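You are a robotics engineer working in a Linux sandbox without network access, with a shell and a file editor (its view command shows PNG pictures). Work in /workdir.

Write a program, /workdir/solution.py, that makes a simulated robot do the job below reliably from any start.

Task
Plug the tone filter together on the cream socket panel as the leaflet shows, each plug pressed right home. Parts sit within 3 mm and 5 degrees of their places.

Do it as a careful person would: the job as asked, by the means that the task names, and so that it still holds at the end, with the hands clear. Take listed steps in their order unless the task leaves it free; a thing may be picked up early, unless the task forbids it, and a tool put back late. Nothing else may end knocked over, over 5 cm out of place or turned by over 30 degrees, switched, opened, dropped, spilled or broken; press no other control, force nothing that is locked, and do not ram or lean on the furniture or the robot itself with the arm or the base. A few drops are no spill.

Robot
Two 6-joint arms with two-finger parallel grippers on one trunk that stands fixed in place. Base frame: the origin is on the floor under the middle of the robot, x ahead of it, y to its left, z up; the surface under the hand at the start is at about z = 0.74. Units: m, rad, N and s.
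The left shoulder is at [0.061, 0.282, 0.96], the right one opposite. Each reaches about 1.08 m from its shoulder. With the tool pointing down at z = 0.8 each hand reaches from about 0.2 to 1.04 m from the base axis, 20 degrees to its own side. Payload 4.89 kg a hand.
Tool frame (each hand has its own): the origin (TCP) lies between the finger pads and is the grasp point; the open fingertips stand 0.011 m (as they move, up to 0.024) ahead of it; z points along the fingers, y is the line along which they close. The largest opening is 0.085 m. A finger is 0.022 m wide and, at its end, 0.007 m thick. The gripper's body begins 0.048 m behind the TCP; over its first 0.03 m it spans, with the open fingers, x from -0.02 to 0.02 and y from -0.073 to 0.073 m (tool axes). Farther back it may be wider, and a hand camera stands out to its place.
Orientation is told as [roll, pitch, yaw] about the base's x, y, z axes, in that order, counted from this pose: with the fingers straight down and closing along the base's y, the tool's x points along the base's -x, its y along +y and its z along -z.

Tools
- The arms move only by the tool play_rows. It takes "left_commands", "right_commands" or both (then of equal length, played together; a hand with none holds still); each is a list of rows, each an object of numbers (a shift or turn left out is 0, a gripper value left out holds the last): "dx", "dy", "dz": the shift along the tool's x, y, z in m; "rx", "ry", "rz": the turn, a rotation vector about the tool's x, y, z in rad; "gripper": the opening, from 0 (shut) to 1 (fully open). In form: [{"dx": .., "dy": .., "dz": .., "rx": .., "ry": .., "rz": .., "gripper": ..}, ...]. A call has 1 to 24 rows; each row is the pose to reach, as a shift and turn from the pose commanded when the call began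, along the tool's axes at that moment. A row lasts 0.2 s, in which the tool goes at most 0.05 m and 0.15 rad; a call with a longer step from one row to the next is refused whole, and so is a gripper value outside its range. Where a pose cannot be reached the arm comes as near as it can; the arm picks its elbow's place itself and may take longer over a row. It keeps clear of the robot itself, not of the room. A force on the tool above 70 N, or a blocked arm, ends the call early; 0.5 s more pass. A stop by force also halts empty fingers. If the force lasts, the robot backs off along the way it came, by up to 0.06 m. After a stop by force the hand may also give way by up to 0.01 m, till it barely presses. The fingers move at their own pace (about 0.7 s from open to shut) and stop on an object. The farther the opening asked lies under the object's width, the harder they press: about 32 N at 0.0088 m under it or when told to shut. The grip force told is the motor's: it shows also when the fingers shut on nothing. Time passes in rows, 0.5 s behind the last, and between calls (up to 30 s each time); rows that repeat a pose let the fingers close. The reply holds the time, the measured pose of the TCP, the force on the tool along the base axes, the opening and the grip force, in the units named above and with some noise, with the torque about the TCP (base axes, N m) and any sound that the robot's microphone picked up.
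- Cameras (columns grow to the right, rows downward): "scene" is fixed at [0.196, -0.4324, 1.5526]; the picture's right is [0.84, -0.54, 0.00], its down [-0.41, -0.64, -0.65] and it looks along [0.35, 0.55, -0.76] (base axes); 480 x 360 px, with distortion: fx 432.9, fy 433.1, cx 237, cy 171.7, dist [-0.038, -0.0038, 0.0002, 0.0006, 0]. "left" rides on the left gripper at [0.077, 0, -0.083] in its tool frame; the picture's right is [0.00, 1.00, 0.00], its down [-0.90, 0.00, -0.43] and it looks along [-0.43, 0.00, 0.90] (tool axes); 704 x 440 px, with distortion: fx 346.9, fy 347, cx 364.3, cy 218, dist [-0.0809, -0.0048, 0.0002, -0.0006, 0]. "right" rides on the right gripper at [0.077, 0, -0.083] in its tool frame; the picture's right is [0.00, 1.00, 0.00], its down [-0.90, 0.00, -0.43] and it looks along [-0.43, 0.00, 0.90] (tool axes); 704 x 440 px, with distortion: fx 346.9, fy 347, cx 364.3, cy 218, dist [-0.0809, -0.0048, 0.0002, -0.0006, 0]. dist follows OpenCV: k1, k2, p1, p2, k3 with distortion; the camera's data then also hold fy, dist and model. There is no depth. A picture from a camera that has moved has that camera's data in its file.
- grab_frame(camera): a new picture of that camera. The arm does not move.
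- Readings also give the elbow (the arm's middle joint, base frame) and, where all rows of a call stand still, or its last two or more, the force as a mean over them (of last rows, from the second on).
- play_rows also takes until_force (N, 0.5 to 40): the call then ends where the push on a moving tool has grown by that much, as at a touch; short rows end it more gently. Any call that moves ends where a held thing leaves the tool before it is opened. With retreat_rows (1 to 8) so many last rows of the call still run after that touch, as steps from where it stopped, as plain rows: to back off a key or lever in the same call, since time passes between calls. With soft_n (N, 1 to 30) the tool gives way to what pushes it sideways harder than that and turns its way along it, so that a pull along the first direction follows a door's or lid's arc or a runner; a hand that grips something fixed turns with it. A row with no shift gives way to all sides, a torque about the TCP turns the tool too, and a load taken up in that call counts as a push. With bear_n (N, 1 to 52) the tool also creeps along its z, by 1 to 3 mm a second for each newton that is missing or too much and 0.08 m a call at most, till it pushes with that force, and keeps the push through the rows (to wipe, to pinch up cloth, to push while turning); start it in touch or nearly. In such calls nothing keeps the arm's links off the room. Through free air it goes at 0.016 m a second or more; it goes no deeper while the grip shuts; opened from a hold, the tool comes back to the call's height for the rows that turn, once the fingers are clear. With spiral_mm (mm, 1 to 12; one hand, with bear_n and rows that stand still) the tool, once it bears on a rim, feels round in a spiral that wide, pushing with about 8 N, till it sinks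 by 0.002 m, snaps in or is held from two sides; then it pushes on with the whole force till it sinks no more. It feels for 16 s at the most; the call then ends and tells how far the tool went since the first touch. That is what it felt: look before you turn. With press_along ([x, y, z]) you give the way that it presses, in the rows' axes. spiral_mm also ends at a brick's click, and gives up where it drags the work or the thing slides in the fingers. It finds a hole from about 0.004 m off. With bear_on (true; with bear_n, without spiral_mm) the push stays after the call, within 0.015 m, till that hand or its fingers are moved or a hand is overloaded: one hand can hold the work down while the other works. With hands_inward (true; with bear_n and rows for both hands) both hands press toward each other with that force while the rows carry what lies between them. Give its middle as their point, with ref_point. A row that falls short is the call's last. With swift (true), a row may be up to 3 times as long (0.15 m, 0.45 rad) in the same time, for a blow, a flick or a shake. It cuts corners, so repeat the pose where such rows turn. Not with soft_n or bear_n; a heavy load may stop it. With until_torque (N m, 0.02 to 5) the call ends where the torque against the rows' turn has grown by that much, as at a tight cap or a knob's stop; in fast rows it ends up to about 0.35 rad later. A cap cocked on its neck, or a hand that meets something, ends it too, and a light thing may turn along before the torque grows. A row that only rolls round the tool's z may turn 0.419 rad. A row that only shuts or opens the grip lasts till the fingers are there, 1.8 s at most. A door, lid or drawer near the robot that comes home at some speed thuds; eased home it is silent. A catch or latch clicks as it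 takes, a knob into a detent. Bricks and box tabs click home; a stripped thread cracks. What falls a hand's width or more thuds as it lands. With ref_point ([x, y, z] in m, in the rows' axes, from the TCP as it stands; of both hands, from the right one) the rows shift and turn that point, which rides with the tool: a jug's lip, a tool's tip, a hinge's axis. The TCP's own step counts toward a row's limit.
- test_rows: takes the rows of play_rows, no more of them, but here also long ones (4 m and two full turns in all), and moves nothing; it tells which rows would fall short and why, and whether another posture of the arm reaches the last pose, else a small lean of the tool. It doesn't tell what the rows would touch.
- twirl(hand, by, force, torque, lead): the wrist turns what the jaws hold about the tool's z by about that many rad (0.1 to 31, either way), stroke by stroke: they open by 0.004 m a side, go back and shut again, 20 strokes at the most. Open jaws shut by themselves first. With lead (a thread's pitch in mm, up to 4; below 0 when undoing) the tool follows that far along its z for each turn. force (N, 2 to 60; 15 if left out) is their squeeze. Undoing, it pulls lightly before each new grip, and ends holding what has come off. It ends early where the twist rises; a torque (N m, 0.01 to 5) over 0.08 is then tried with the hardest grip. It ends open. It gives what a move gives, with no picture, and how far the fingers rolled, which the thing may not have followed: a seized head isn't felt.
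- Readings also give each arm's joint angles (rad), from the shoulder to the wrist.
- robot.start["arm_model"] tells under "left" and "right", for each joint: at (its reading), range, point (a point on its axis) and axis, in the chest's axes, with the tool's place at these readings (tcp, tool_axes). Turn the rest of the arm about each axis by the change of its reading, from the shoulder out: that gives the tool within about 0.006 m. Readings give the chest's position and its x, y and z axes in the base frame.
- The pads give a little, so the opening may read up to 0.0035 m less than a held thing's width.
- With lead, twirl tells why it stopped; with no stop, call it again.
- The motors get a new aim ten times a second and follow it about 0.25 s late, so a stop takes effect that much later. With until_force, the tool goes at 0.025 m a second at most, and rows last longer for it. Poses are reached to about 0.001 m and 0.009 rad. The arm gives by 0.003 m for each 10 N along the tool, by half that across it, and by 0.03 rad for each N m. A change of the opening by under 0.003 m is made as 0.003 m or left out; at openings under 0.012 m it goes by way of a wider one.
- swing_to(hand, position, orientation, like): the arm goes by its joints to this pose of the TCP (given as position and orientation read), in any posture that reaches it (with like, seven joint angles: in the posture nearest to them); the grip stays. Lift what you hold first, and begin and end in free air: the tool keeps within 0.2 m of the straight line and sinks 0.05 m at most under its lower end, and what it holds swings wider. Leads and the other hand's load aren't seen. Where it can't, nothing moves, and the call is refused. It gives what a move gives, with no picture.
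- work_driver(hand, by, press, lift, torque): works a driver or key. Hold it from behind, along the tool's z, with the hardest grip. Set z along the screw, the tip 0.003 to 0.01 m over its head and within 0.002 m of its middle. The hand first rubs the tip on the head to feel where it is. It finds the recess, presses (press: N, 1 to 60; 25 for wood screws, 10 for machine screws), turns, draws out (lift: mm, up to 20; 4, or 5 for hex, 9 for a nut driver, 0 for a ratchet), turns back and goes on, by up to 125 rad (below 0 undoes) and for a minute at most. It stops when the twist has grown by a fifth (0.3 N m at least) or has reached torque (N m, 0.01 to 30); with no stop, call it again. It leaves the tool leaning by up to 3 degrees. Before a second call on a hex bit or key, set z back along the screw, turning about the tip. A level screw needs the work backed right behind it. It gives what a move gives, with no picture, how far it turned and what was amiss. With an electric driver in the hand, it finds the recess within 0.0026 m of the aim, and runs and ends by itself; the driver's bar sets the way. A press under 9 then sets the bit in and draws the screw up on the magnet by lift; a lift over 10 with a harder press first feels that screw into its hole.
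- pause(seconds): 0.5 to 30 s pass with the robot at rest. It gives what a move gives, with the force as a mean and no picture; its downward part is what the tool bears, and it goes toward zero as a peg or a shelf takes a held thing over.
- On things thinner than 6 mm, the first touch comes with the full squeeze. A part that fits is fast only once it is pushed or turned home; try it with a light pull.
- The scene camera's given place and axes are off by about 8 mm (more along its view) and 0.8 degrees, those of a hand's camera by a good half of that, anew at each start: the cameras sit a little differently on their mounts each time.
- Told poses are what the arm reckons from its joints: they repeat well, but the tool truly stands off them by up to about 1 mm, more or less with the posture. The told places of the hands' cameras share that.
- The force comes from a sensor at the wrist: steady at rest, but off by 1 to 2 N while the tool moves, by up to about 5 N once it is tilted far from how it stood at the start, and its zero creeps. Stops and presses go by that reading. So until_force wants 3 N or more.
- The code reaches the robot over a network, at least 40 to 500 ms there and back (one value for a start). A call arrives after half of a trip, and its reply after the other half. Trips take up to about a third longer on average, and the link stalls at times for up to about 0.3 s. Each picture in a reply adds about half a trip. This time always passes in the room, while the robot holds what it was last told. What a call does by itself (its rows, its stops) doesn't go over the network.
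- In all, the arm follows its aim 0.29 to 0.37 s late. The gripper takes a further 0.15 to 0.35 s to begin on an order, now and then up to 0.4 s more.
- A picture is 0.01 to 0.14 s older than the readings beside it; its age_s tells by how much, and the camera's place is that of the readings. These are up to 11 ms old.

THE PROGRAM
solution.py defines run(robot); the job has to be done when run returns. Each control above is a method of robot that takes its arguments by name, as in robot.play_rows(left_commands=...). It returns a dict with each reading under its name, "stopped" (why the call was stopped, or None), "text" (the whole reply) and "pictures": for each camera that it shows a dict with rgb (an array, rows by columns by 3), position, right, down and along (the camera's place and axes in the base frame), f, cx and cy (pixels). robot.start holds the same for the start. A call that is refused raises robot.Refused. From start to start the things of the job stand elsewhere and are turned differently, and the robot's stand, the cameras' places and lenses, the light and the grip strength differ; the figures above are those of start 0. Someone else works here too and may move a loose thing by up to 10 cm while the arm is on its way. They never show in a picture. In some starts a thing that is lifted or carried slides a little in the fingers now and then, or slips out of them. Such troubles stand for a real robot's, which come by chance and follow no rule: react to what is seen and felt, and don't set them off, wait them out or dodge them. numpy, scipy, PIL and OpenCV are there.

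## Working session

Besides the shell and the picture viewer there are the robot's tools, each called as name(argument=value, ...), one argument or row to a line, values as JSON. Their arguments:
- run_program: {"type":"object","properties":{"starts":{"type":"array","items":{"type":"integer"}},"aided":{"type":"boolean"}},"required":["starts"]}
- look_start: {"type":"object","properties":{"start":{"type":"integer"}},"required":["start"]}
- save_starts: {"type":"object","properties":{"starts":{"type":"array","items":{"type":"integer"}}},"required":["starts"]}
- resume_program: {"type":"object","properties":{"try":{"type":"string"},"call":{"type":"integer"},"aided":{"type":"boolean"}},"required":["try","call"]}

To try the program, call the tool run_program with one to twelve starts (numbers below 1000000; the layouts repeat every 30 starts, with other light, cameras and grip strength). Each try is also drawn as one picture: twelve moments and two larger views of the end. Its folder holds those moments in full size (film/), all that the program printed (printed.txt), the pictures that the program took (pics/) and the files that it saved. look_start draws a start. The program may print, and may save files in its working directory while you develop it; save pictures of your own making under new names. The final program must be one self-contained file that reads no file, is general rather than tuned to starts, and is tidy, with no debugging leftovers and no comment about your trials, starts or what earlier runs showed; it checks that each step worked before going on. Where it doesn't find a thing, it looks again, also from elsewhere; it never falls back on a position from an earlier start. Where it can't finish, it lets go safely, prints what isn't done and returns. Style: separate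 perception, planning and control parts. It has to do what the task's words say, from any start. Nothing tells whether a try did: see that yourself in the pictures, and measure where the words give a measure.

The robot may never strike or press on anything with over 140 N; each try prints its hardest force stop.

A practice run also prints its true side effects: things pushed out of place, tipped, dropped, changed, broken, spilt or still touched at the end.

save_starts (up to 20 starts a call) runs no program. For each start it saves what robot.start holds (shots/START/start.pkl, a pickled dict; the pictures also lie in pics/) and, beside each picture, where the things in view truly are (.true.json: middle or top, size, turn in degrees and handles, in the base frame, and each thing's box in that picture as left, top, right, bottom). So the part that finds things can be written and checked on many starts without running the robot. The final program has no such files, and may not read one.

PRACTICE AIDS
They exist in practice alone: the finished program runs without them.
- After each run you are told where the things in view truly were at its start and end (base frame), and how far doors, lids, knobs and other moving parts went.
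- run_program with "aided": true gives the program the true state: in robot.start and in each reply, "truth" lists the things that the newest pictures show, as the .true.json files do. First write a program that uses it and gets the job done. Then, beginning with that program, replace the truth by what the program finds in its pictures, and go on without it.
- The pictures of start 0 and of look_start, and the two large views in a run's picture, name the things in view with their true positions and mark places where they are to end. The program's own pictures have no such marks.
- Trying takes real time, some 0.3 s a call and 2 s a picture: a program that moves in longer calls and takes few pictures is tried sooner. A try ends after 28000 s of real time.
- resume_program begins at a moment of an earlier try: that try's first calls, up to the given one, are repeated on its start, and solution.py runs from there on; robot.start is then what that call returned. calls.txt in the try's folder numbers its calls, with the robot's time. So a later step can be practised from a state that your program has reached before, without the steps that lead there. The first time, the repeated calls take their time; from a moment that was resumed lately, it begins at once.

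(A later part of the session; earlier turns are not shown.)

```bash
cd /workdir && cat src/d_plugs.py src/e_held.py src/f_leaflet.py src/g_scene.py
```

```text
# ======================================================================================================
# Perception: plugs
# ======================================================================================================

# Least and greatest hue in degrees, and least saturation.
TINTS = {"red": (-25, 15, 0.25), "yellow": (39.5, 64, 0.48), "green": (90, 172, 0.22), "blue": (215.5, 250, 0.25)}
MASK_SHRINKAGE = 0.7
HALF_TURN = pose(turn(np.pi * X))
RESTING = [tool_axes(), axes_from(X, Y), axes_from(Z, X)]  # standing, lying flat, lying on a narrow side
EDGE_AXES = np.repeat(np.arange(3), 20)
EDGE_POINTS = np.vstack([np.roll(lattice(np.linspace(-0.75, 0.75, 5), (-1, 1), (-1, 1)), axis, 1) for axis in range(3)])


@dataclass(eq=False)
class Plug:
    colour: str
    frame: np.ndarray
    fit: float = 1.0

    @property
    def place(self):
        return self.frame[:3, 3]

    @property
    def stands(self):
        return self.frame[2, 2] < -0.95

    @property
    def boxes(self):
        return moved(PLUG_BOXES, self.frame)


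def hue_saturation_value(rgb):
    hsv = cv2.cvtColor(rgb.reshape(1, -1, 3).astype(np.float32), cv2.COLOR_RGB2HSV).reshape(rgb.shape)
    return (hsv[..., 0] + 60) % 360 - 60, hsv[..., 1], hsv[..., 2]


def tinted(rgb, colour, typical_value):
    """Which of the values have a plug's colour."""
    hue, saturation, value = hue_saturation_value(rgb)
    if colour == "black":
        mirrored = np.where(hue < 70, np.interp(saturation, [0.4, 0.56], [0.47, 0.33]), 0.33)
        return value < np.maximum(np.interp(saturation, [0.1, 0.24, 0.4], [0.7, 0.56, 0.33]), mirrored) * typical_value
    low, high, least = TINTS[colour]
    return (hue > low) & (hue < high) & (saturation > least) & (value > 0.15 * typical_value)


def outline_distance(view, colour):
    """For each pixel, how many pixels it lies outside the nearest patch of that colour (below zero inside)."""
    if colour not in view.outlines:
        smooth = cv2.GaussianBlur(view.rgb, (0, 0), 0.8)
        value = np.clip(smooth.max(2), 0, 255).astype(np.uint8)
        mask = tinted(smooth, colour, np.maximum(cv2.medianBlur(value, 101), 0.8 * np.median(value))).astype(np.uint8)
        mask = cv2.morphologyEx(mask, cv2.MORPH_OPEN, np.ones((3, 3)))
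        mask = cv2.morphologyEx(mask, cv2.MORPH_CLOSE, cv2.getStructuringElement(cv2.MORPH_ELLIPSE, (7, 7)))
        holes, count = ndimage.label(1 - mask)
        mask[(np.bincount(holes.ravel(), minlength=count + 1) < 500)[holes]] = 1
        outside, inside = (cv2.distanceTransform(part, cv2.DIST_L2, 5) for part in (1 - mask, mask))
        distance = np.where(mask, 0.5 - inside, np.minimum(outside, 99) - 0.5)
        view.outlines[colour] = cv2.GaussianBlur(distance, (0, 0), 0.8) - MASK_SHRINKAGE
    return view.outlines[colour]


def silhouette(frame, eye):
    """Points on those edges of a plug's body that form its outline as seen from the eye."""
    facing = EDGE_POINTS * apply(inverse(frame), eye) > BODY
    facing[np.arange(len(facing)), EDGE_AXES] = False
    return apply(frame, EDGE_POINTS[facing.sum(1) == 1] * BODY)


def seen_outline(view, frame, boxes):
    points = silhouette(frame, view.eye)
    return points[view.sees(points + 0.003 * unit(view.eye - frame[:3, 3]), boxes)]


def fit_body(views, colour, frame, boxes, turning=True):
    """Move a plug's body from the given pose till its outline follows the colour patches in all views."""
    probes = np.vstack([np.zeros(3), np.eye(3) * 0.0004])
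    damping = np.diag([1e5] * 3 + [30.0 if turning else 1e9] * 3)
    for tolerance in (6, 4, 3, 2, 1.5, 1.2):
        marks = [apply(inverse(frame), seen_outline(view, frame, boxes)) for view in views]
        for _ in range(3):
            normal, pull = damping.copy(), np.zeros(6)
            for view, local in zip(views, marks):
                points = apply(frame, local)
                values = view.sample(outline_distance(view, colour), points[:, None] + probes)
                slope = (values[:, 1:] - values[:, :1]) / 0.0004
                rows = np.hstack([slope, np.cross(points - frame[:3, 3], slope)])
                weights = 1 / (1 + (values[:, 0] / tolerance) ** 2) ** 2
                normal += rows.T @ (rows * weights[:, None])
                pull -= rows.T @ (weights * values[:, 0])
            step = np.linalg.solve(normal, pull)
            frame = pose(turn(step[3:]) @ frame[:3, :3], frame[:3, 3] + step[:3])
    return frame


def outline_fit(views, colour, frame, boxes):
    """How well, from 0 to 1, the outline of a body at this pose follows the colour patches."""
    outlines = [(view, seen_outline(view, frame, boxes)) for view in views]
    gaps = np.concatenate([view.sample(outline_distance(view, colour), points) for view, points in outlines])
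    return np.sum(1 / (1 + (gaps / 1.5) ** 2)) / max(len(gaps), 25)


def still_there(view, plug, boxes):
    """Whether the plug's upper face shows its colour where it is believed to be."""
    axis = np.abs(plug.frame[2, :3]).argmax()
    face = np.insert(lattice(*[np.linspace(-0.8, 0.8, 7)] * 2), axis, np.sign(plug.frame[2, axis]), axis=1)
    points = apply(plug.frame, face * BODY)
    points = points[view.sees(points, boxes)]
    return len(points) > 10 and np.mean(view.sample(outline_distance(view, plug.colour), points) < 0) > 0.6


def pin_evidence(views, frame, boxes):
    """How plainly two thin rods show where the pins of a plug at this pose would be."""
    offsets = np.arange(-11, 12) * 0.0005
    contrasts = [[], []]
    for view, (which, x) in itertools.product(views, enumerate((-PIN_OFFSET, PIN_OFFSET))):
        spine = apply(frame, [[x, 0, z] for z in np.arange(0.016, 0.0275, 0.0015)])
        across = unit(np.cross(frame[:3, 2], view.eye - spine[0]))
        spine = spine[view.sees(spine, [*boxes, Box(frame, BODY + 0.001)])]
        if len(spine) >= 3:
            strip = np.median(view.sample(view.rgb, spine[:, None] + offsets[:, None] * across), axis=0)
            ridge = np.minimum(np.linalg.norm(strip[6:-6] - strip[:-12], axis=1),
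                               np.linalg.norm(strip[6:-6] - strip[12:], axis=1))
            contrasts[which].append(ridge.max() / np.linalg.norm(np.median(strip, axis=0) + 20))
    return np.sqrt(np.prod([np.mean(values) if values else 0.1 for values in contrasts]))


def stands_in(frame, holder):
    """Whether a plug at this pose has its pins in the holes of a slot or seat."""
    local = inverse(holder) @ frame
    return np.hypot(*local[:2, 3]) < 0.007 and -0.02 < local[2, 3] < 0.006 and min(abs(local[0, 0]), local[2, 2]) > 0.94


def doubt(views, frame, scene):
    """How unlikely this pose is for a loose plug: it should rest on something, rather flat, and show its pins."""
    gap = clearance(scene.kit, Box(frame, BODY).surface(0.004)).min()
    tips = apply(frame, [[x, 0, PIN_TIP - 0.002] for x in (-PIN_OFFSET, PIN_OFFSET)])
    buried = -clearance(scene.kit, tips).min()
    return (20 * max(0.0, abs(gap) - 0.0015) + 50 * max(0.0, buried - 0.002) + 0.4 * (1 - np.abs(frame[2, :3]).max())
            + 0.3 * np.exp(-pin_evidence(views, frame, scene.fixed) / 0.25))


def ground_height(boxes, points):
    """The height of the kit or the table under the points."""
    tops = [np.where(box.distance(points * [1, 1, 0] + (TABLE_TOP - 0.05) * Z) < 0, box.corners()[:, 2].max(), TABLE_TOP)
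            for box in boxes]
    return np.max(tops, axis=0)


def colour_peaks(views, scene, low, high):
    """Places within a level rectangle where all views that see them agree on a plug's colour."""
    pitch = 0.005
    points = sheet(pose(place=[*np.add(low, high) / 2, 0.0]), np.subtract(high, low) / 2 + 0.03, pitch)
    points[..., 2] = ground_height(scene.kit, points) + 0.011
    within = ((points[..., :2] >= low) & (points[..., :2] <= high)).all(-1)
    seen = np.array([view.sees(points, scene.fixed) for view in views])
    pixels = [view.project(points) for view in views]
    for colour in COLOURS:
        inside = np.array([bilinear(outline_distance(view, colour), where) < 0 for view, where in zip(views, pixels)])
        votes = (seen & inside).sum(0) / np.maximum(seen.sum(0), 1.5)
        votes = ndimage.gaussian_filter(votes, 1.5) - ndimage.gaussian_filter(votes, 5)
        peaks = np.argwhere((votes == ndimage.maximum_filter(votes, 5)) & (votes > 0.3) & within)
        for peak in sorted(map(tuple, peaks), key=lambda peak: -votes[peak])[:10]:
            yield colour, points[peak]


def fit_plug(views, colour, place, scene, others):
    """The plug of this colour that best explains the patches near a place."""
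    boxes = scene.fixed + [Box(other.frame, BODY) for other in others if np.linalg.norm(other.place - place) < 0.1]
    views = [view for view in views if view.sees(place[None], scene.fixed)[0]]
    views = sorted(views, key=lambda view: np.linalg.norm(view.eye - place))[:4]
    options = []
    for holder in scene.holders:
        if np.linalg.norm(holder[:3, 3] - place) < 0.02:
            frame = fit_body(views, colour, holder, boxes, turning=False)
            if stands_in(frame, holder):
                offset = frame[:3, 3] - holder[:3, 3]
                offset -= np.clip(offset, [-0.001, -0.001, -1.0], [0.001, 0.001, 0.004])
                options.append(Plug(colour, shifted(holder, offset), outline_fit(views, colour, frame, boxes) + 0.1))
    for axes in RESTING:
        middle = place + (np.abs(axes[2]) @ BODY - 0.011) * Z
        starts = [pose(turn(yaw * Z) @ axes, middle) for yaw in np.radians(np.arange(0, 180, 15))]
        starts.sort(key=lambda start: sum(
            np.abs(view.sample(outline_distance(view, colour), silhouette(start, view.eye))).mean() for view in views))
        for start in starts[:3:2]:
            frame = fit_body(views, colour, start, boxes)
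            fit = outline_fit(views, colour, frame, boxes)
            options += [Plug(colour, way, fit - doubt(views, way, scene)) for way in (frame, frame @ HALF_TURN)]
    return max(options, key=lambda plug: plug.fit)


def find_plugs(views, scene, low, high, known=()):
    """All plugs within a level rectangle, apart from the known ones."""
    found = []
    for colour, place in colour_peaks(views, scene, low, high):
        others = [*known, *found]
        if all(plug.colour != colour or Box(plug.frame, BODY).distance(place) > 0.006 for plug in others):
            plug = fit_plug(views, colour, place, scene, others)
            if plug.fit > 0.45 and all(np.linalg.norm(plug.place - other.place) > 0.012 for other in others):
                found.append(plug)
    return found


def step_strength(profile, width):
    """How sharply the colour changes at each place along a line of samples, from 0 to 1."""
    size = np.linalg.norm(ndimage.gaussian_filter1d(profile, width, axis=0, order=1), axis=1) * width
    return size / (size + 8)


def plug_in_hand(view, colour, guess):
    """The pose of a held plug in the tool's frame, and how much of it shows its colour.

    The pads leave it free only to slide and tip in the tool's x-z plane. The camera lies in that plane, so the
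    body's edges across it show as steps of colour at certain bearings.
    """
    eye = apply(inverse(view.tool), view.eye)
    corners = lattice(*[(-1, 1)] * 3) * (BODY - EDGE_ROUNDING) @ guess[:3, :3].T
    half = corners[:, 1].max() + EDGE_ROUNDING
    section = corners[corners[:, 1] > 0] @ [1j, 0, 1]
    middle = (guess[:3, 3] - eye) @ [1j, 0, 1]

    pitch = 0.001
    bearings = np.angle(middle) + np.arange(-0.4, 0.4, pitch)
    fan = eye * [1, 0, 1] + (abs(middle) + 0.005) * np.stack([np.sin(bearings), 0 * bearings, np.cos(bearings)], -1)
    across = np.linspace(0.0025 - half, half - 0.0025, 13)
    strip = view.sample(view.rgb, apply(view.tool, fan[:, None] + across[:, None] * Y))
    steps = np.percentile([step_strength(line, 3) for line in strip.swapaxes(0, 1)], 40, axis=0)
    nearby_steps = ndimage.maximum_filter1d(steps, 31)
    creases = step_strength(ndimage.median_filter(np.median(strip, axis=1), (31, 1)), 3)
    share = np.cumsum(tinted(strip, colour, 0.8 * np.median(view.rgb.max(2))).mean(1) > 0.25) * pitch

    def at(angles, values):
        return np.interp(angles, bearings, values)

    def coloured(begin, end):
        return (at(end, share) - at(begin, share)) / (end - begin)

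    def scores(trials):
        ends = middle + trials[:, :1] * 1j + trials[:, 1:2] + section * np.exp(1j * trials[:, 2:])
        angles, rounding = np.angle(ends), EDGE_ROUNDING / np.abs(ends)
        first, last = (angles - rounding).min(1), (angles + rounding).max(1)
        ridge = angles[np.arange(len(ends)), np.abs(ends).argmin(1)]
        shown = np.minimum(ridge - first, last - ridge) > 0.02
        edges = at(first, steps) + at(last, steps) + 0.5 * shown * at(ridge, creases)
        blemishes = at(first + 0.024, nearby_steps) + at(last - 0.024, nearby_steps)
        filling = coloured(first, last)
        spill = coloured(first - 0.03, first - 0.006) + coloured(last + 0.006, last + 0.03)
        strain = np.log1p(((trials / [0.003, 0.004, 0.03]) ** 2).sum(1))
        return edges - 0.5 * blemishes + 3 * filling - 0.3 * spill - 0.2 * strain, filling

    def search(centre, reach):
        trials = centre + lattice(*[np.linspace(-size, size, 57 if size else 1) for size in reach])
        return trials[scores(trials)[0].argmax()]

    best = search(np.zeros(3), (0.012, 0.014, 0.45))
    if abs(best[2]) < 0.06:
        best = search(best * [1, 1, 0], (0.002, 0.002, 0.0))
    else:
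        best = search(best, (0.0008, 0.0008, 0.03))
    frame = pose(turn(best[2] * Y) @ guess[:3, :3], guess[:3, 3] * [1, 0, 1] + [best[0], 0, best[1]])
    return shifted(frame, sideways_offset(view, frame, half) * Y), scores(best[None])[1][0]


def sideways_offset(view, frame, half):
    """How far along the tool's y a held plug's near end shows from where the calibration would have it."""
    eye = apply(inverse(view.tool), view.eye)
    corners = Box(frame, BODY).corners() * [1, 0, 1]
    outer = corners[np.argmax(np.angle((corners - eye) @ [1j, 0, 1]))]
    rows = outer + np.linspace(0.001, 0.003, 5)[:, None] * unit((frame[:3, 3] - outer) * [1, 0, 1])
    across = np.arange(-half - 0.004, half + 0.004, 0.0001)
    steps = step_strength(view.sample(view.rgb, apply(view.tool, rows[:, None] + across[:, None] * Y)).mean(0), 4)
    shifts = np.arange(-0.002, 0.002, 0.00005)
    return shifts[np.argmax(sum(np.interp(shifts + side, across, steps) for side in (-half, half)))]


# ======================================================================================================
# Perception: the leaflet and other things on the table
# ======================================================================================================


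def find_leaflet(views, scene):
    """The leaflet as a leaning slab, from the line where its paper meets the blue mat behind the panel."""
    pitch = 0.002
    points = sheet(scene.panel @ pose(place=[0.215, 0.0, TABLE_TOP + 0.001]), (0.1, 0.34), pitch)
    feet = []
    for view in views:
        hue, saturation, value = hue_saturation_value(view.sample(cv2.GaussianBlur(view.rgb, (0, 0), 1), points))
        seen = view.sees(points, scene.kit)
        mat = seen & (hue > 190) & (hue < 216) & (saturation > 0.25)
        if mat.any():
            paper = seen & (saturation < 0.2) & (value > np.median(value[mat]))
            feet.append(points[4:-4][mat[:-8] & mat[1:-7] & paper[7:-1] & paper[8:] & ~mat[4:-4] & mat[3:-5]])
    feet = np.vstack(feet or [np.zeros((0, 3))])
    best = (0, None, None)
    for yaw in np.radians(np.arange(-20, 20.1, 1)):
        axes = turn(yaw * Z) @ scene.panel[:3, :3]
        depths = np.sort(feet @ axes[:, 0])
        counts = np.searchsorted(depths, depths + 0.006) - np.arange(len(depths))
        if len(counts) and counts.max() > best[0]:
            best = (counts.max(), axes, depths[counts.argmax()] + 0.003)
    count, axes, depth = best
    if count < 50:
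        return None
    along = (feet @ axes[:, 1])[np.abs(feet @ axes[:, 0] - depth) < 0.005]
    foot = pose(axes @ turn(LEAFLET_LEAN * Y), axes @ [depth, 0.0, TABLE_TOP])
    return Box.spanning([0.0, along.min() - 0.01, 0.0], [0.03, along.max() + 0.01, LEAFLET_HEIGHT], foot)


def dark_quadrangles(view):
    """The corners (top left, top right, bottom right, bottom left) of dark four-sided prints on bright paper."""
    grey = cv2.GaussianBlur(view.grey, (0, 0), 1.5)
    left, up = (np.array([view.frame[:3, 0] @ way, view.frame[:3, 1] @ way]) for way in (Y, Z))
    for share in (0.8, 0.72, 0.64, 0.88):
        mask = cv2.morphologyEx((grey < share * np.percentile(grey, 92)).astype(np.uint8), cv2.MORPH_OPEN, np.ones((7, 7)))
        for contour in cv2.findContours(mask, cv2.RETR_LIST, cv2.CHAIN_APPROX_NONE)[0]:
            if 3000 < cv2.contourArea(contour) < 60000:
                outline = contour[:, 0].astype(np.float32)
                yield outline[[np.argmax(outline @ (a * unit(left) + b * unit(up))) for a, b in ((1, 1), (-1, 1), (-1, -1), (1, -1))]]


def read_plan(view):
    """The colour for each seat, from the leaflet's picture of the finished panel seen from above."""
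    corners = (PANEL_HALF * [[1, 1], [1, -1], [-1, -1], [-1, 1]]).astype(np.float32)
    face = lattice(np.linspace(-0.012, 0.012, 13), np.linspace(-0.006, 0.006, 7), [0.0])
    bare = lattice(np.linspace(-0.06, 0.025, 18), 0.0475 - 0.057 * np.arange(3), [0.0])
    for quadrangle in dark_quadrangles(view):
        mapping = cv2.getPerspectiveTransform(corners, quadrangle)

        def printed(points):
            return bilinear(view.rgb, cv2.perspectiveTransform(points[None, :, :2], mapping)[0])

        ground = printed(bare)
        level = np.median(ground.max(1))
        shares = np.array([[tinted(printed(apply(seat, face)), colour, level).mean() for colour in COLOURS] for seat in SEATS])
        ranked = np.sort(shares, axis=1)
        smudged = max(tinted(ground, colour, level).mean() for colour in COLOURS)
        if smudged < 0.05 and (ranked[:, -1] > 0.35).all() and (ranked[:, -1] > 2 * ranked[:, -2]).all():
            return [COLOURS[k] for k in shares.argmax(1)]
    return None


def find_clutter(views, scene, place):
    """Points that stand for cloth or wood lying on the table near a place."""
    points = sheet(pose(place=[place[0], place[1], TABLE_TOP + 0.004]), (0.08, 0.08), 0.004).reshape(-1, 3)
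    known = [Box(box.frame, box.half + 0.003) for box in scene.obstacles()]
    warm = plain = np.zeros(len(points), int)
    for view in views:
        hue, saturation, _ = hue_saturation_value(view.sample(view.rgb, points))
        seen, foreign = view.sees(points, known), (hue < 65) & (saturation > 0.35)
        warm, plain = warm + (seen & foreign), plain + (seen & ~foreign)
    return np.vstack([points[(warm >= 2) & (plain == 0)] + rise * Z for rise in (0.0, 0.012, 0.024)])


# ======================================================================================================
# Planning
# ======================================================================================================


@dataclass
class Scene:
    """What the robot knows of the table. The world's frame is the panel's as it was first found."""
    panel: np.ndarray = field(default_factory=pose)
    board: np.ndarray = field(default_factory=pose)
    leaflet: Box = None
    plan: list = None
    loose: list = field(default_factory=list)
    seated: dict = field(default_factory=dict)
    clutter: np.ndarray = field(default_factory=lambda: np.zeros((0, 3)))

    @property
    def kit(self):
        return [TABLE, PANEL.moved(self.panel), *moved(BOARD_BOXES, self.board)]

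    @property
    def fixed(self):
        return self.kit + SURROUNDINGS + ([self.leaflet] if self.leaflet else [])

    @property
    def holders(self):
        """The poses in which a plug can stand on its pins."""
        return [self.panel @ seat for seat in SEATS] + [self.board @ slot for slot in SLOTS]

    def obstacles(self, without=None):
        plugs = [plug for plug in [*self.loose, *self.seated.values()] if plug is not without]
        return self.fixed + [box for plug in plugs for box in plug.boxes]

    def seat(self, index):
        return self.panel @ SEATS[index]

    def own_seat(self, plug):
        """The seat meant for its colour in whose sockets the plug stands, if any."""
        seats = (seat for seat, colour in enumerate(self.plan) if colour == plug.colour)
        return next((seat for seat in seats if stands_in(plug.frame, self.seat(seat))), None)

    def strays(self):
        """The loose plugs that are still to be fetched."""
        return [plug for plug in self.loose if self.own_seat(plug) is None]

    def on_panel(self, plug):
        return (np.abs(apply(inverse(self.panel), plug.place)[:2]) < PANEL_HALF + 0.005).all()

    def shift_panel(self, panel):
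        """Take note of the panel's new pose. It slides a little on the board; farther it only goes with the board."""
        change = panel @ inverse(self.panel)
        carried = list(self.seated.values())
        if np.linalg.norm(panel[:3, 3] - self.panel[:3, 3]) > 0.015:
            self.board = change @ self.board
            carried += [plug for plug in self.loose if plug.stands]
        for plug in carried:
            plug.frame = change @ plug.frame
        self.panel = panel
```

```bash
cd /workdir && cat src/h_plan.py src/i_control.py
```

```text
SPIN_LIMIT, LEAN_LIMIT = np.radians(115), np.radians(52)
CROSSING_LIMIT = 0.22
JOINT_GIRTH = 0.11
JOINT_SPARE = np.array([[0.1, 0.1, 0.0, 0.3, 0.1, 0.1, 0.1], [-0.1, -0.1, 0.0, -0.15, -0.1, -0.1, -0.1]])
WIDTH, LENGTH = 0, 2
SPANS = {WIDTH: (-BODY[0], BODY[0]), LENGTH: (-BODY[2], PIN_TIP)}
FLAT = [axes_from(X, Y), axes_from(X, -Y)]
FREE_SPOTS = [(x, y) for x in (-0.2, -0.23) for y in (0.0, 0.06, -0.06, 0.12, -0.12)]


@dataclass
class Grasp:
    hold: np.ndarray  # the plug's pose in the tool's frame
    width: float  # what lies between the pads
    opening: float  # how far they stand apart on the way in and out
    merit: float = 0.0
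    slack: float = 0.005  # how much closer than the width they may come with the plug still between them

    def tool(self, plug_frame):
        return plug_frame @ inverse(self.hold)


TOP_GRASP = Grasp(pose(place=[0.0, 0.0, 0.0155]), 2 * BODY[1], 0.031)


class Reach:
    """Tells which tool poses an arm can take, with room to spare in its joints."""

    def __init__(self, side, start, calibration):
        model = start["arm_model"][side]
        self.side, self.calibration = side, calibration
        self.chest = pose(np.transpose(start["chest axes"]), start["chest position"])
        self.rest, self.pivots, self.axes = (np.array(model[key], float) for key in ("at", "point", "axis"))
        self.tool = pose(axes_from(model["tool_axes"][0], model["tool_axes"][2]), model["tcp"])
        self.low, self.high = np.transpose(model["range"]) + JOINT_SPARE

    def forward(self, joints):
        frame, pivots, axes = pose(), [], []
        for rotation, pivot, axis in zip(turn(self.axes * (joints - self.rest)[:, None]), self.pivots, self.axes):
            pivots.append(apply(frame, pivot))
            axes.append(frame[:3, :3] @ axis)
            frame = frame @ pose(rotation, pivot - rotation @ pivot)
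        frame = frame @ self.tool
        return frame, np.array(pivots), np.array(axes)

    def crossing(self, place):
        """How far a place lies on the other arm's side of the robot."""
        return -OUTWARD[self.side] * apply(self.calibration.world, place)[1]

    def allows(self, tool):
        spin, lean = spin_and_lean(tool[:3, :3])
        if abs(spin) > SPIN_LIMIT or np.linalg.norm(lean) > LEAN_LIMIT + 0.3 or self.crossing(tool[:3, 3]) > CROSSING_LIMIT:
            return False
        chest = inverse(self.calibration.world) @ self.chest
        goal, joints = inverse(chest) @ tool, self.rest
        for _ in range(25):
            frame, pivots, axes = self.forward(joints)
            error = np.append(goal[:3, 3] - frame[:3, 3], 0.3 * turn_vector(goal[:3, :3] @ frame[:3, :3].T))
            if np.linalg.norm(error) < 0.0005:
                return apply(chest, pivots[3:])[:, 1].min() > WALL + JOINT_GIRTH
            jacobian = np.hstack([np.cross(axes, frame[:3, 3] - pivots), 0.3 * axes]).T
            step = jacobian.T @ np.linalg.solve(jacobian @ jacobian.T + 1e-4 * np.eye(6), error)
            joints = np.clip(joints + step * min(1.0, 0.4 / np.abs(step).max()), self.low, self.high)
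        return False


@lru_cache(maxsize=64)
def hand_points(opening):
    """Points all over a hand, close together near the fingertips."""
    fingers = finger_boxes(opening)
    return np.vstack([box.surface(pitch) for boxes, pitch in ((fingers[:4], 0.004), (fingers[4:], 0.01), (HAND_BOXES, 0.025))
                      for box in boxes])


def hand_boxes(tool, opening):
    return moved(finger_boxes(opening) + HAND_BOXES, tool)


def hand_gap(tool, opening, obstacles, hold=None):
    """The least distance from a hand, and from the plug it holds, to the obstacles."""
    points = hand_points(round(opening, 3))
    if hold is not None:
        points = np.vstack([points, apply(hold, PLUG_CORNERS)])
    near = [box for box in obstacles if box.distance(tool[:3, 3]) < 0.35]
    return clearance(near, apply(tool, points)).min() if near else 1.0


def between(start, goal, stride=0.045):
    """Poses on the straight way to the goal, each one row's step from the last."""
    (spin, lean), (last_spin, last_lean) = spin_and_lean(start[:3, :3]), spin_and_lean(goal[:3, :3])
    way = goal[:3, 3] - start[:3, 3]
    turning = abs(last_spin - spin) + np.linalg.norm(last_lean - lean)
    count = max(1, int(np.ceil(max(np.linalg.norm(way) / stride, turning / 0.135))))
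    return [pose(tool_axes(spin + share * (last_spin - spin), lean + share * (last_lean - lean)), start[:3, 3] + share * way)
            for share in np.arange(1, count + 1) / count]


def plan_travel(reach, start, goal, opening, hold, obstacles):
    """Corner poses of a free way to the goal: straight if that is clear, else up, across and down."""
    ends = min(hand_gap(tool, opening, obstacles, hold) for tool in (start, goal))
    best = (-np.inf, [goal])
    for height in (-1.0, 0.07, 0.1, 0.14, 0.19, 0.25):
        corners = [shifted(tool, max(0.0, height - tool[2, 3]) * Z) for tool in (start, goal)]
        across = between(*corners, stride=0.025)
        gap = min(hand_gap(tool, opening, obstacles, hold) for tool in across)
        if gap > best[0] and all(reach.allows(tool) for tool in across[::-4]):
            best = (gap, [*corners, goal])
            if gap >= min(0.02, ends - 0.001):
                break
    return best[1]


def plan_viewpoint(reach, tool, obstacles):
    """The pose nearest to the wanted one, drawn back toward the robot, that is free and within reach."""
    for retreat in np.arange(0.0, 0.2, 0.01):
        for inward in (0.0, 0.6):
            option = shifted(tool, retreat * np.array([-1.0, inward * OUTWARD[reach.side], 0.0]))
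            if hand_gap(option, FULL_OPENING, obstacles) > 0.02 and reach.allows(option):
                return option
    return None


def aimed_at(target, distance, spin, lean):
    """The tool pose whose camera has the target at that distance, in the part of the picture free of fingers."""
    axes = tool_axes(spin, lean)
    return pose(axes, target - axes @ apply(CAMERA_MOUNT, distance * unit([0.0, -0.15, 1.0])))


def from_above(reach, frame, rise):
    """The plug's frame, or the same turned end for end, whichever the arm can serve by the top grasp."""
    options = [frame, frame @ pose(turn(np.pi * Z))]
    options.sort(key=lambda option: abs(spin_and_lean(option[:3, :3])[0] + 0.5 * OUTWARD[reach.side]))
    for option in options:
        if all(reach.allows(shifted(TOP_GRASP.tool(option), height * Z)) for height in (0.0, rise)):
            return option
    return None


def pad_cover(holds, axis):
    """For each hold, the share of the gripped face that lies on the pad; zero if the pad would miss the pins."""
    low, high = SPANS[axis]
    tip = fingertip(high - low)

    def on_pad(points, margin):
        local = np.einsum("hij,pj->hpi", holds[:, :3, :3], points) + holds[:, None, :3, 3]
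        return (np.abs(local[..., 0]) < PAD_HALF_WIDTH - margin) & (local[..., 2] < tip - margin)

    face = np.insert(lattice(*[np.linspace(-0.9, 0.9, 9)] * 2), axis, -1, axis=1) * BODY
    cover = on_pad(face, 0.0).mean(1)
    if axis == LENGTH:
        cover *= on_pad(np.array([[-PIN_OFFSET, 0, PIN_TIP], [PIN_OFFSET, 0, PIN_TIP]]), 0.003).any(1)
    return cover


def best_grasp(plug, axis, axes, scene):
    """The best way to close on one of the plug's axes with the tool turned like this, if there is room."""
    low, high = SPANS[axis]
    width = high - low
    middle = pose(axes, plug.place + plug.frame[:3, axis] * (low + high) / 2)
    offsets = lattice(np.arange(-0.014, 0.0141, 0.002), [0.0], np.arange(-0.002, 0.0141, 0.0015) - fingertip(width))
    holds = np.array([inverse(middle @ pose(place=offset)) @ plug.frame for offset in offsets])
    cover = pad_cover(holds, axis)
    offsets, holds, cover = offsets[cover > 0.25], holds[cover > 0.25], cover[cover > 0.25]
    if not len(offsets):
        return None
    obstacles = [box for box in scene.obstacles(without=plug) if box.distance(plug.place) < 0.25]

    def room(opening):
        points = hand_points(round(opening, 3))
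        points = points[clearance(obstacles, apply(middle, points + offsets.mean(0))) < 0.026]
        return clearance(obstacles, apply(middle, points + offsets[:, None])).min(1, initial=0.004)

    def tangle(opening):
        clutter = apply(inverse(middle), scene.clutter[np.linalg.norm(scene.clutter - plug.place, axis=1) < 0.06])
        return (clearance(finger_boxes(opening), clutter - offsets[:, None]) < 0.002).sum(1)

    shut, best = room(width), None
    slack = 0.005 + (axis == LENGTH) * PIN_LENGTH
    for spare in (0.016, 0.01, 0.006):
        gaps = np.minimum(shut, room(width + spare))
        merits = np.minimum(cover, 0.65) + 70 * gaps + 15 * spare - 5 * np.abs(offsets[:, 0]) - 0.03 * tangle(width + spare)
        merits[gaps < 0.001] = -np.inf
        if merits.max() > (best.merit if best else -np.inf):
            best = Grasp(holds[merits.argmax()], width, width + spare, merits.max(), slack)
    return best


def can_pick(reach, tool):
    return reach.allows(tool) and reach.allows(poised(tool))


def side_grasps(reach, plug, scene, closing_axes, tilts):
    """Grasps across the plug's width or length that are free and within reach, best first."""
    grasps = []
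    for axis, sign, tilt in itertools.product(closing_axes, (1, -1), np.radians(tilts)):
        closing = sign * plug.frame[:3, axis]
        if abs(closing[2]) > np.sin(LEAN_LIMIT):
            continue
        along = turn(tilt * closing) @ unit(closing[2] * closing - Z)
        axes = axes_from(np.cross(closing, along), along)
        spin, lean = spin_and_lean(axes)
        if abs(spin) < SPIN_LIMIT and np.linalg.norm(lean) < LEAN_LIMIT:
            grasp = best_grasp(plug, axis, axes, scene)
            if grasp and can_pick(reach, grasp.tool(plug.frame)):
                grasp.merit -= 0.3 * abs(tilt) + 0.03 * abs(spin) + 0.15 * (axis == LENGTH)
                grasps.append(grasp)
    return sorted(grasps, key=lambda grasp: -grasp.merit)


def rough_grasp(plug, axes, obstacles):
    """The best way to pinch a plug, square to it or not, with the tool turned like this, if there is room."""
    narrowest = 2 * BODY[1]
    tip, middle = fingertip(narrowest), pose(axes, plug.place)
    body, *pins = (apply(inverse(middle), box.surface(0.003)) for box in plug.boxes)
    offsets = lattice(np.arange(-0.016, 0.0161, 0.002), [0.0], np.arange(-0.016, 0.0081, 0.0015) - tip)

    def between_pads(points, margin):
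        local = points - offsets[:, None]
        return (np.abs(local[..., 0]) < PAD_HALF_WIDTH + margin) & (local[..., 2] < tip + margin)

    shares = between_pads(body, -0.002).mean(1)
    offsets, shares = offsets[shares > 0.1], shares[shares > 0.1]
    points = np.vstack([body, *pins])
    across = np.where(between_pads(points, 0.002), points[:, 1], np.nan)
    low, high = np.nanmin(across, axis=1), np.nanmax(across, axis=1)
    offsets[:, 1], openings = (low + high) / 2, high - low + 0.005

    jaws = np.vstack([box.surface(0.005) for box in finger_boxes(narrowest)[:4]])
    spread = np.sign(jaws) * Y * (openings[:, None, None] - narrowest) / 2
    gaps = np.min([clearance(obstacles, apply(middle, jaws + part * spread + offsets[:, None])).min(1) for part in (0.5, 1)], 0)
    squareness = np.abs(axes[:, 1] @ plug.frame[:3, :3]).max()
    merits = np.where(gaps > 0.0005, np.minimum(shares, 0.4) + 70 * np.minimum(gaps, 0.003) + 1.5 * squareness, -np.inf)
    best = merits.argmax()
    if np.isfinite(merits[best]):
        hold = inverse(middle @ pose(place=offsets[best])) @ plug.frame
        return Grasp(hold, high[best] - low[best], openings[best], merits[best], high[best] - low[best] - 0.002)
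    return None


def rough_grasps(reach, plug, scene):
    """Grasps at any angle for a plug that is hemmed in, best first."""
    obstacles = scene.obstacles(without=plug)
    near = [box for box in obstacles if box.distance(plug.place) < 0.06]
    leans = [(0.0, 0.0), (0.4, 0.0), (-0.4, 0.0), (0.0, 0.4), (0.0, -0.4)]
    grasps = [rough_grasp(plug, tool_axes(spin, lean), near) for spin in np.radians(np.arange(-108, 109, 12)) for lean in leans]
    for grasp in sorted(filter(None, grasps), key=lambda grasp: -grasp.merit):
        tool = grasp.tool(plug.frame)
        if hand_gap(tool, grasp.opening, obstacles) > 0.0003 and can_pick(reach, tool):
            yield grasp


def poised(tool, distance=0.05):
    """The pose from which the tool goes straight in."""
    return tool @ pose(place=-distance * Z)


def taking_pose(plug_frame):
    options = [TOP_GRASP.tool(plug_frame @ pose(turn(angle * Z))) for angle in (0.0, np.pi)]
    return min(options, key=lambda tool: abs(spin_and_lean(tool[:3, :3])[0]))


def plan_meeting(giver, taker, grasp, scene, plug):
    """Where the giver shows a plug, held by its width, so that the taker can take it from the top."""
    def basis(down, inward):
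        return np.column_stack([unit(down), unit(inward), np.cross(unit(down), unit(inward))])

    approach = grasp.hold[2, :3]
    axes = basis(-Z, -OUTWARD[giver.side] * Y) @ basis(approach + Z, approach - Z).T
    obstacles = scene.obstacles(without=plug)
    for height in (0.025, 0.05, 0.08):
        frame = pose(axes, apply(scene.panel, [*FREE_SPOTS[0], height]))
        giving, taking = grasp.tool(frame), taking_pose(frame)
        if hand_gap(taking, TOP_GRASP.opening, hand_boxes(giving, grasp.width)) < 0.002:
            return None
        if all(hand_gap(tool, 0.05, obstacles) > 0.015 and reach.allows(tool) and reach.allows(poised(tool, 0.07))
               for reach, tool in ((giver, giving), (taker, taking))):
            return giving
    return None


def free_spot(scene, plug):
    """A place on the mat in front of the panel that no other plug is near."""
    spots = [apply(scene.panel, [x, y, TABLE_TOP]) for x, y in FREE_SPOTS]
    return max(spots, key=lambda spot: min([0.085] + [np.linalg.norm(other.place - spot) for other in scene.loose if other is not plug]))


def plan_laying(reach, grasp, scene, plug, attitudes):
    """The tool pose in which a held plug rests on a free spot, in one of these attitudes."""
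    spot = free_spot(scene, plug)
    tools = [grasp.tool(pose(turn(yaw * Z) @ axes, spot - (PLUG_CORNERS @ axes[2]).min() * Z))
             for axes in attitudes for yaw in np.radians(np.arange(0, 360, 30))]
    for tool in sorted(tools, key=lambda tool: abs(spin_and_lean(tool[:3, :3])[0])):
        tool = shifted(tool, max(0.0, -hand_gap(tool, grasp.width, [TABLE])) * Z)
        if (np.linalg.norm(spin_and_lean(tool[:3, :3])[1]) < LEAN_LIMIT and reach.allows(tool)
                and hand_gap(tool, grasp.opening, scene.obstacles(without=plug)[1:]) > 0.004):
            return tool
    return None


def plan_laying_aside(reach, plug, scene):
    """A grasp and the tool pose that sets the plug down on a free spot: flat if that can be done, else as it is."""
    ways = itertools.chain(
        ((grasp, FLAT) for grasp in side_grasps(reach, plug, scene, [WIDTH, LENGTH], (0, 22, -22, 45, -45))),
        ((grasp, [plug.frame[:3, :3]]) for grasp in rough_grasps(reach, plug, scene)))
    for grasp, attitudes in ways:
        laying = plan_laying(reach, grasp, scene, plug, attitudes)
        if laying is not None:
            return grasp, laying
    return None


def routes(reaches, plug, seat, scene):
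    """Ways to get a plug to a seat as (effort, way, side that picks it up), easiest first.

    "carry": one hand takes it from the top and plugs it in. "pass": one hand lifts it by its width and the other
    takes it over. "lay": a hand first lays it flat in front of the panel.
    """
    frame, racked = scene.seat(seat), any(stands_in(plug.frame, holder) for holder in scene.holders)
    plugging = {side: max(0.0, reach.crossing(frame[:3, 3])) for side, reach in reaches.items()
                if from_above(reach, frame, 0.07) is not None}
    found = []
    for side, reach in reaches.items():
        upright, *leaning = (reach.allows(pose(tool_axes(0.0, (0.0, lean)), plug.place + 0.02 * Z)) for lean in (0.0, -0.5, 0.5))
        if upright or any(leaning):
            effort = 2 * max(0.0, reach.crossing(plug.place)) + (not upright)
            if racked and side in plugging:
                found.append((1 + effort + plugging[side], "carry", side))
            if not racked and abs(plug.frame[2, 1]) > 0.6 and OTHER[side] in plugging:
                found.append((2 + effort + plugging[OTHER[side]], "pass", side))
            found.append((4 + effort + 2 * racked, "lay", side))
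    return sorted(found)


def choose_plug(reaches, seat, scene):
    """The plug for this seat, such that all open seats of its colour are served with the least effort."""
    open_seats = [other for other, colour in enumerate(scene.plan) if colour == scene.plan[seat] and other not in scene.seated]
    plugs = [plug for plug in scene.strays() if plug.colour == scene.plan[seat]]
    if not plugs:
        return None
    efforts = np.array([[(routes(reaches, plug, other, scene) or [(50,)])[0][0] for plug in plugs] for other in open_seats])
    efforts += [40 * max(0.0, 0.7 - plug.fit) for plug in plugs]
    efforts[open_seats.index(seat)] -= [100 + 10 * scene.on_panel(plug) for plug in plugs]
    return plugs[dict(zip(*linear_sum_assignment(efforts)))[open_seats.index(seat)]]


# ======================================================================================================
# Control
# ======================================================================================================

ROW_KEYS = ("dx", "dy", "dz", "rx", "ry", "rz")
ROWS_PER_CALL = 24


class Setback(Exception):
    """A step did not work; the job can go on after a new look."""


def told_pose(readings, side):
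    axes = Rotation.from_euler("xyz", readings[f"{side}_orientation"]).as_matrix() @ TOOL_DOWN
    return pose(axes, readings[f"{side}_position"])


def apart(first, second):
    """How far two poses differ, with a turn counted as the way that it moves a point 0.1 m off its axis."""
    step = inverse(first) @ second
    return np.linalg.norm(step[:3, 3]) + 0.1 * np.linalg.norm(turn_vector(step[:3, :3]))


class Arm:
    """One arm with its gripper and camera. Every move starts from the measured pose, so errors do not add up."""

    def __init__(self, robot, readings, side):
        self.robot, self.readings, self.side = robot, readings, side
        self.calibration = Calibration(pose(place=[0.65, 0.0, TABLE_HEIGHT - TABLE_TOP]))
        self.reach = Reach(side, robot.start, self.calibration)
        self.grasp = None

    @property
    def pose(self):
        return inverse(self.calibration.world) @ told_pose(self.readings, self.side)

    @property
    def opening(self):
        return self.readings[f"{self.side}_gripper_width"]

    @property
    def load(self):
        """The pose of the held plug."""
        return self.pose @ self.grasp.hold

    def look(self):
        picture = self.robot.grab_frame(camera=self.side)["pictures"][self.side]
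        return View(picture, told_pose(self.readings, self.side), self.opening, self.calibration)

    def wait(self, seconds):
        self.readings.update(self.robot.pause(seconds=seconds))

    def play(self, poses, opening=None, **options):
        """Run one call's worth of rows."""
        back = inverse(self.pose)
        rows = []
        for step in (back @ tool for tool in poses):
            rows.append(dict(zip(ROW_KEYS, map(float, [*step[:3, 3], *turn_vector(step[:3, :3])]))))
            if opening is not None:
                rows[-1]["gripper"] = float(np.clip(opening / FULL_OPENING, 0.0, 1.0))
        try:
            reply = self.robot.play_rows(**{f"{self.side}_commands": rows}, **options)
        except self.robot.Refused as refusal:
            raise Setback(f"the {self.side} arm refused a move: {refusal}") from refusal
        self.readings.update(reply)
        return reply

    def holds(self, grasp):
        return -grasp.slack < self.opening - grasp.width < 0.004

    def check_grip(self, reply):
        if self.grasp and reply["stopped"] and self.holds(self.grasp) and "force" not in reply["stopped"]:
            self.wait(1.0)
        if self.grasp and self.opening < self.grasp.width - self.grasp.slack:
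            self.grasp = None
            raise Setback(f"the plug slipped out of the {self.side} hand")

    def move(self, corners, opening=None):
        """Go through the corner poses in free air."""
        corners = list(corners)
        for _ in range(len(corners) + 4):
            poses, done, last = [], 0, self.pose
            for corner in corners:
                leg = between(last, corner) + [corner] if corner is corners[-1] or apart(last, corner) > 0.002 else []
                poses += leg
                done += len(poses) <= ROWS_PER_CALL
                last = corner
            reply = self.play(poses[:ROWS_PER_CALL], opening)
            self.check_grip(reply)
            if reply["stopped"]:
                raise Setback(f"the {self.side} arm was stopped: {reply['stopped']}")
            if done == len(corners) and apart(self.pose, last) < 0.004:
                return
            corners = corners[min(done, len(corners) - 1):]
        raise Setback(f"the {self.side} arm did not get to its goal")

    def rise(self, height, opening=None):
        self.move([shifted(self.pose, height * Z)], opening)

    def back_off(self, distance):
        """Draw the tool straight back, as far as the arm can."""
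        self.play(between(self.pose, poised(self.pose, distance)))

    def feel(self, start, goal, force, stride):
        """Go from the start, which is at hand, straight to the goal or till the push has grown by the force."""
        reply = self.play([start, *between(start, goal, stride)][:ROWS_PER_CALL], until_force=force)
        self.check_grip(reply)
        return reply

    def wiggle_in(self, force, spiral_mm):
        """Bear on the held plug and feel round till its pins sink."""
        reply = self.play([self.pose] * 2, bear_n=force, spiral_mm=spiral_mm)
        self.check_grip(reply)
        return reply

    def shut_on(self, grasp):
        self.play([self.pose], 0.0)
        if not self.holds(grasp):
            self.wait(0.7)
        if not self.holds(grasp):
            self.play([self.pose], grasp.opening)
            raise Setback(f"the {self.side} hand did not close on the plug")
        self.grasp = grasp

    def let_go(self, opening):
        self.grasp = None
        self.play([self.pose], opening)
```

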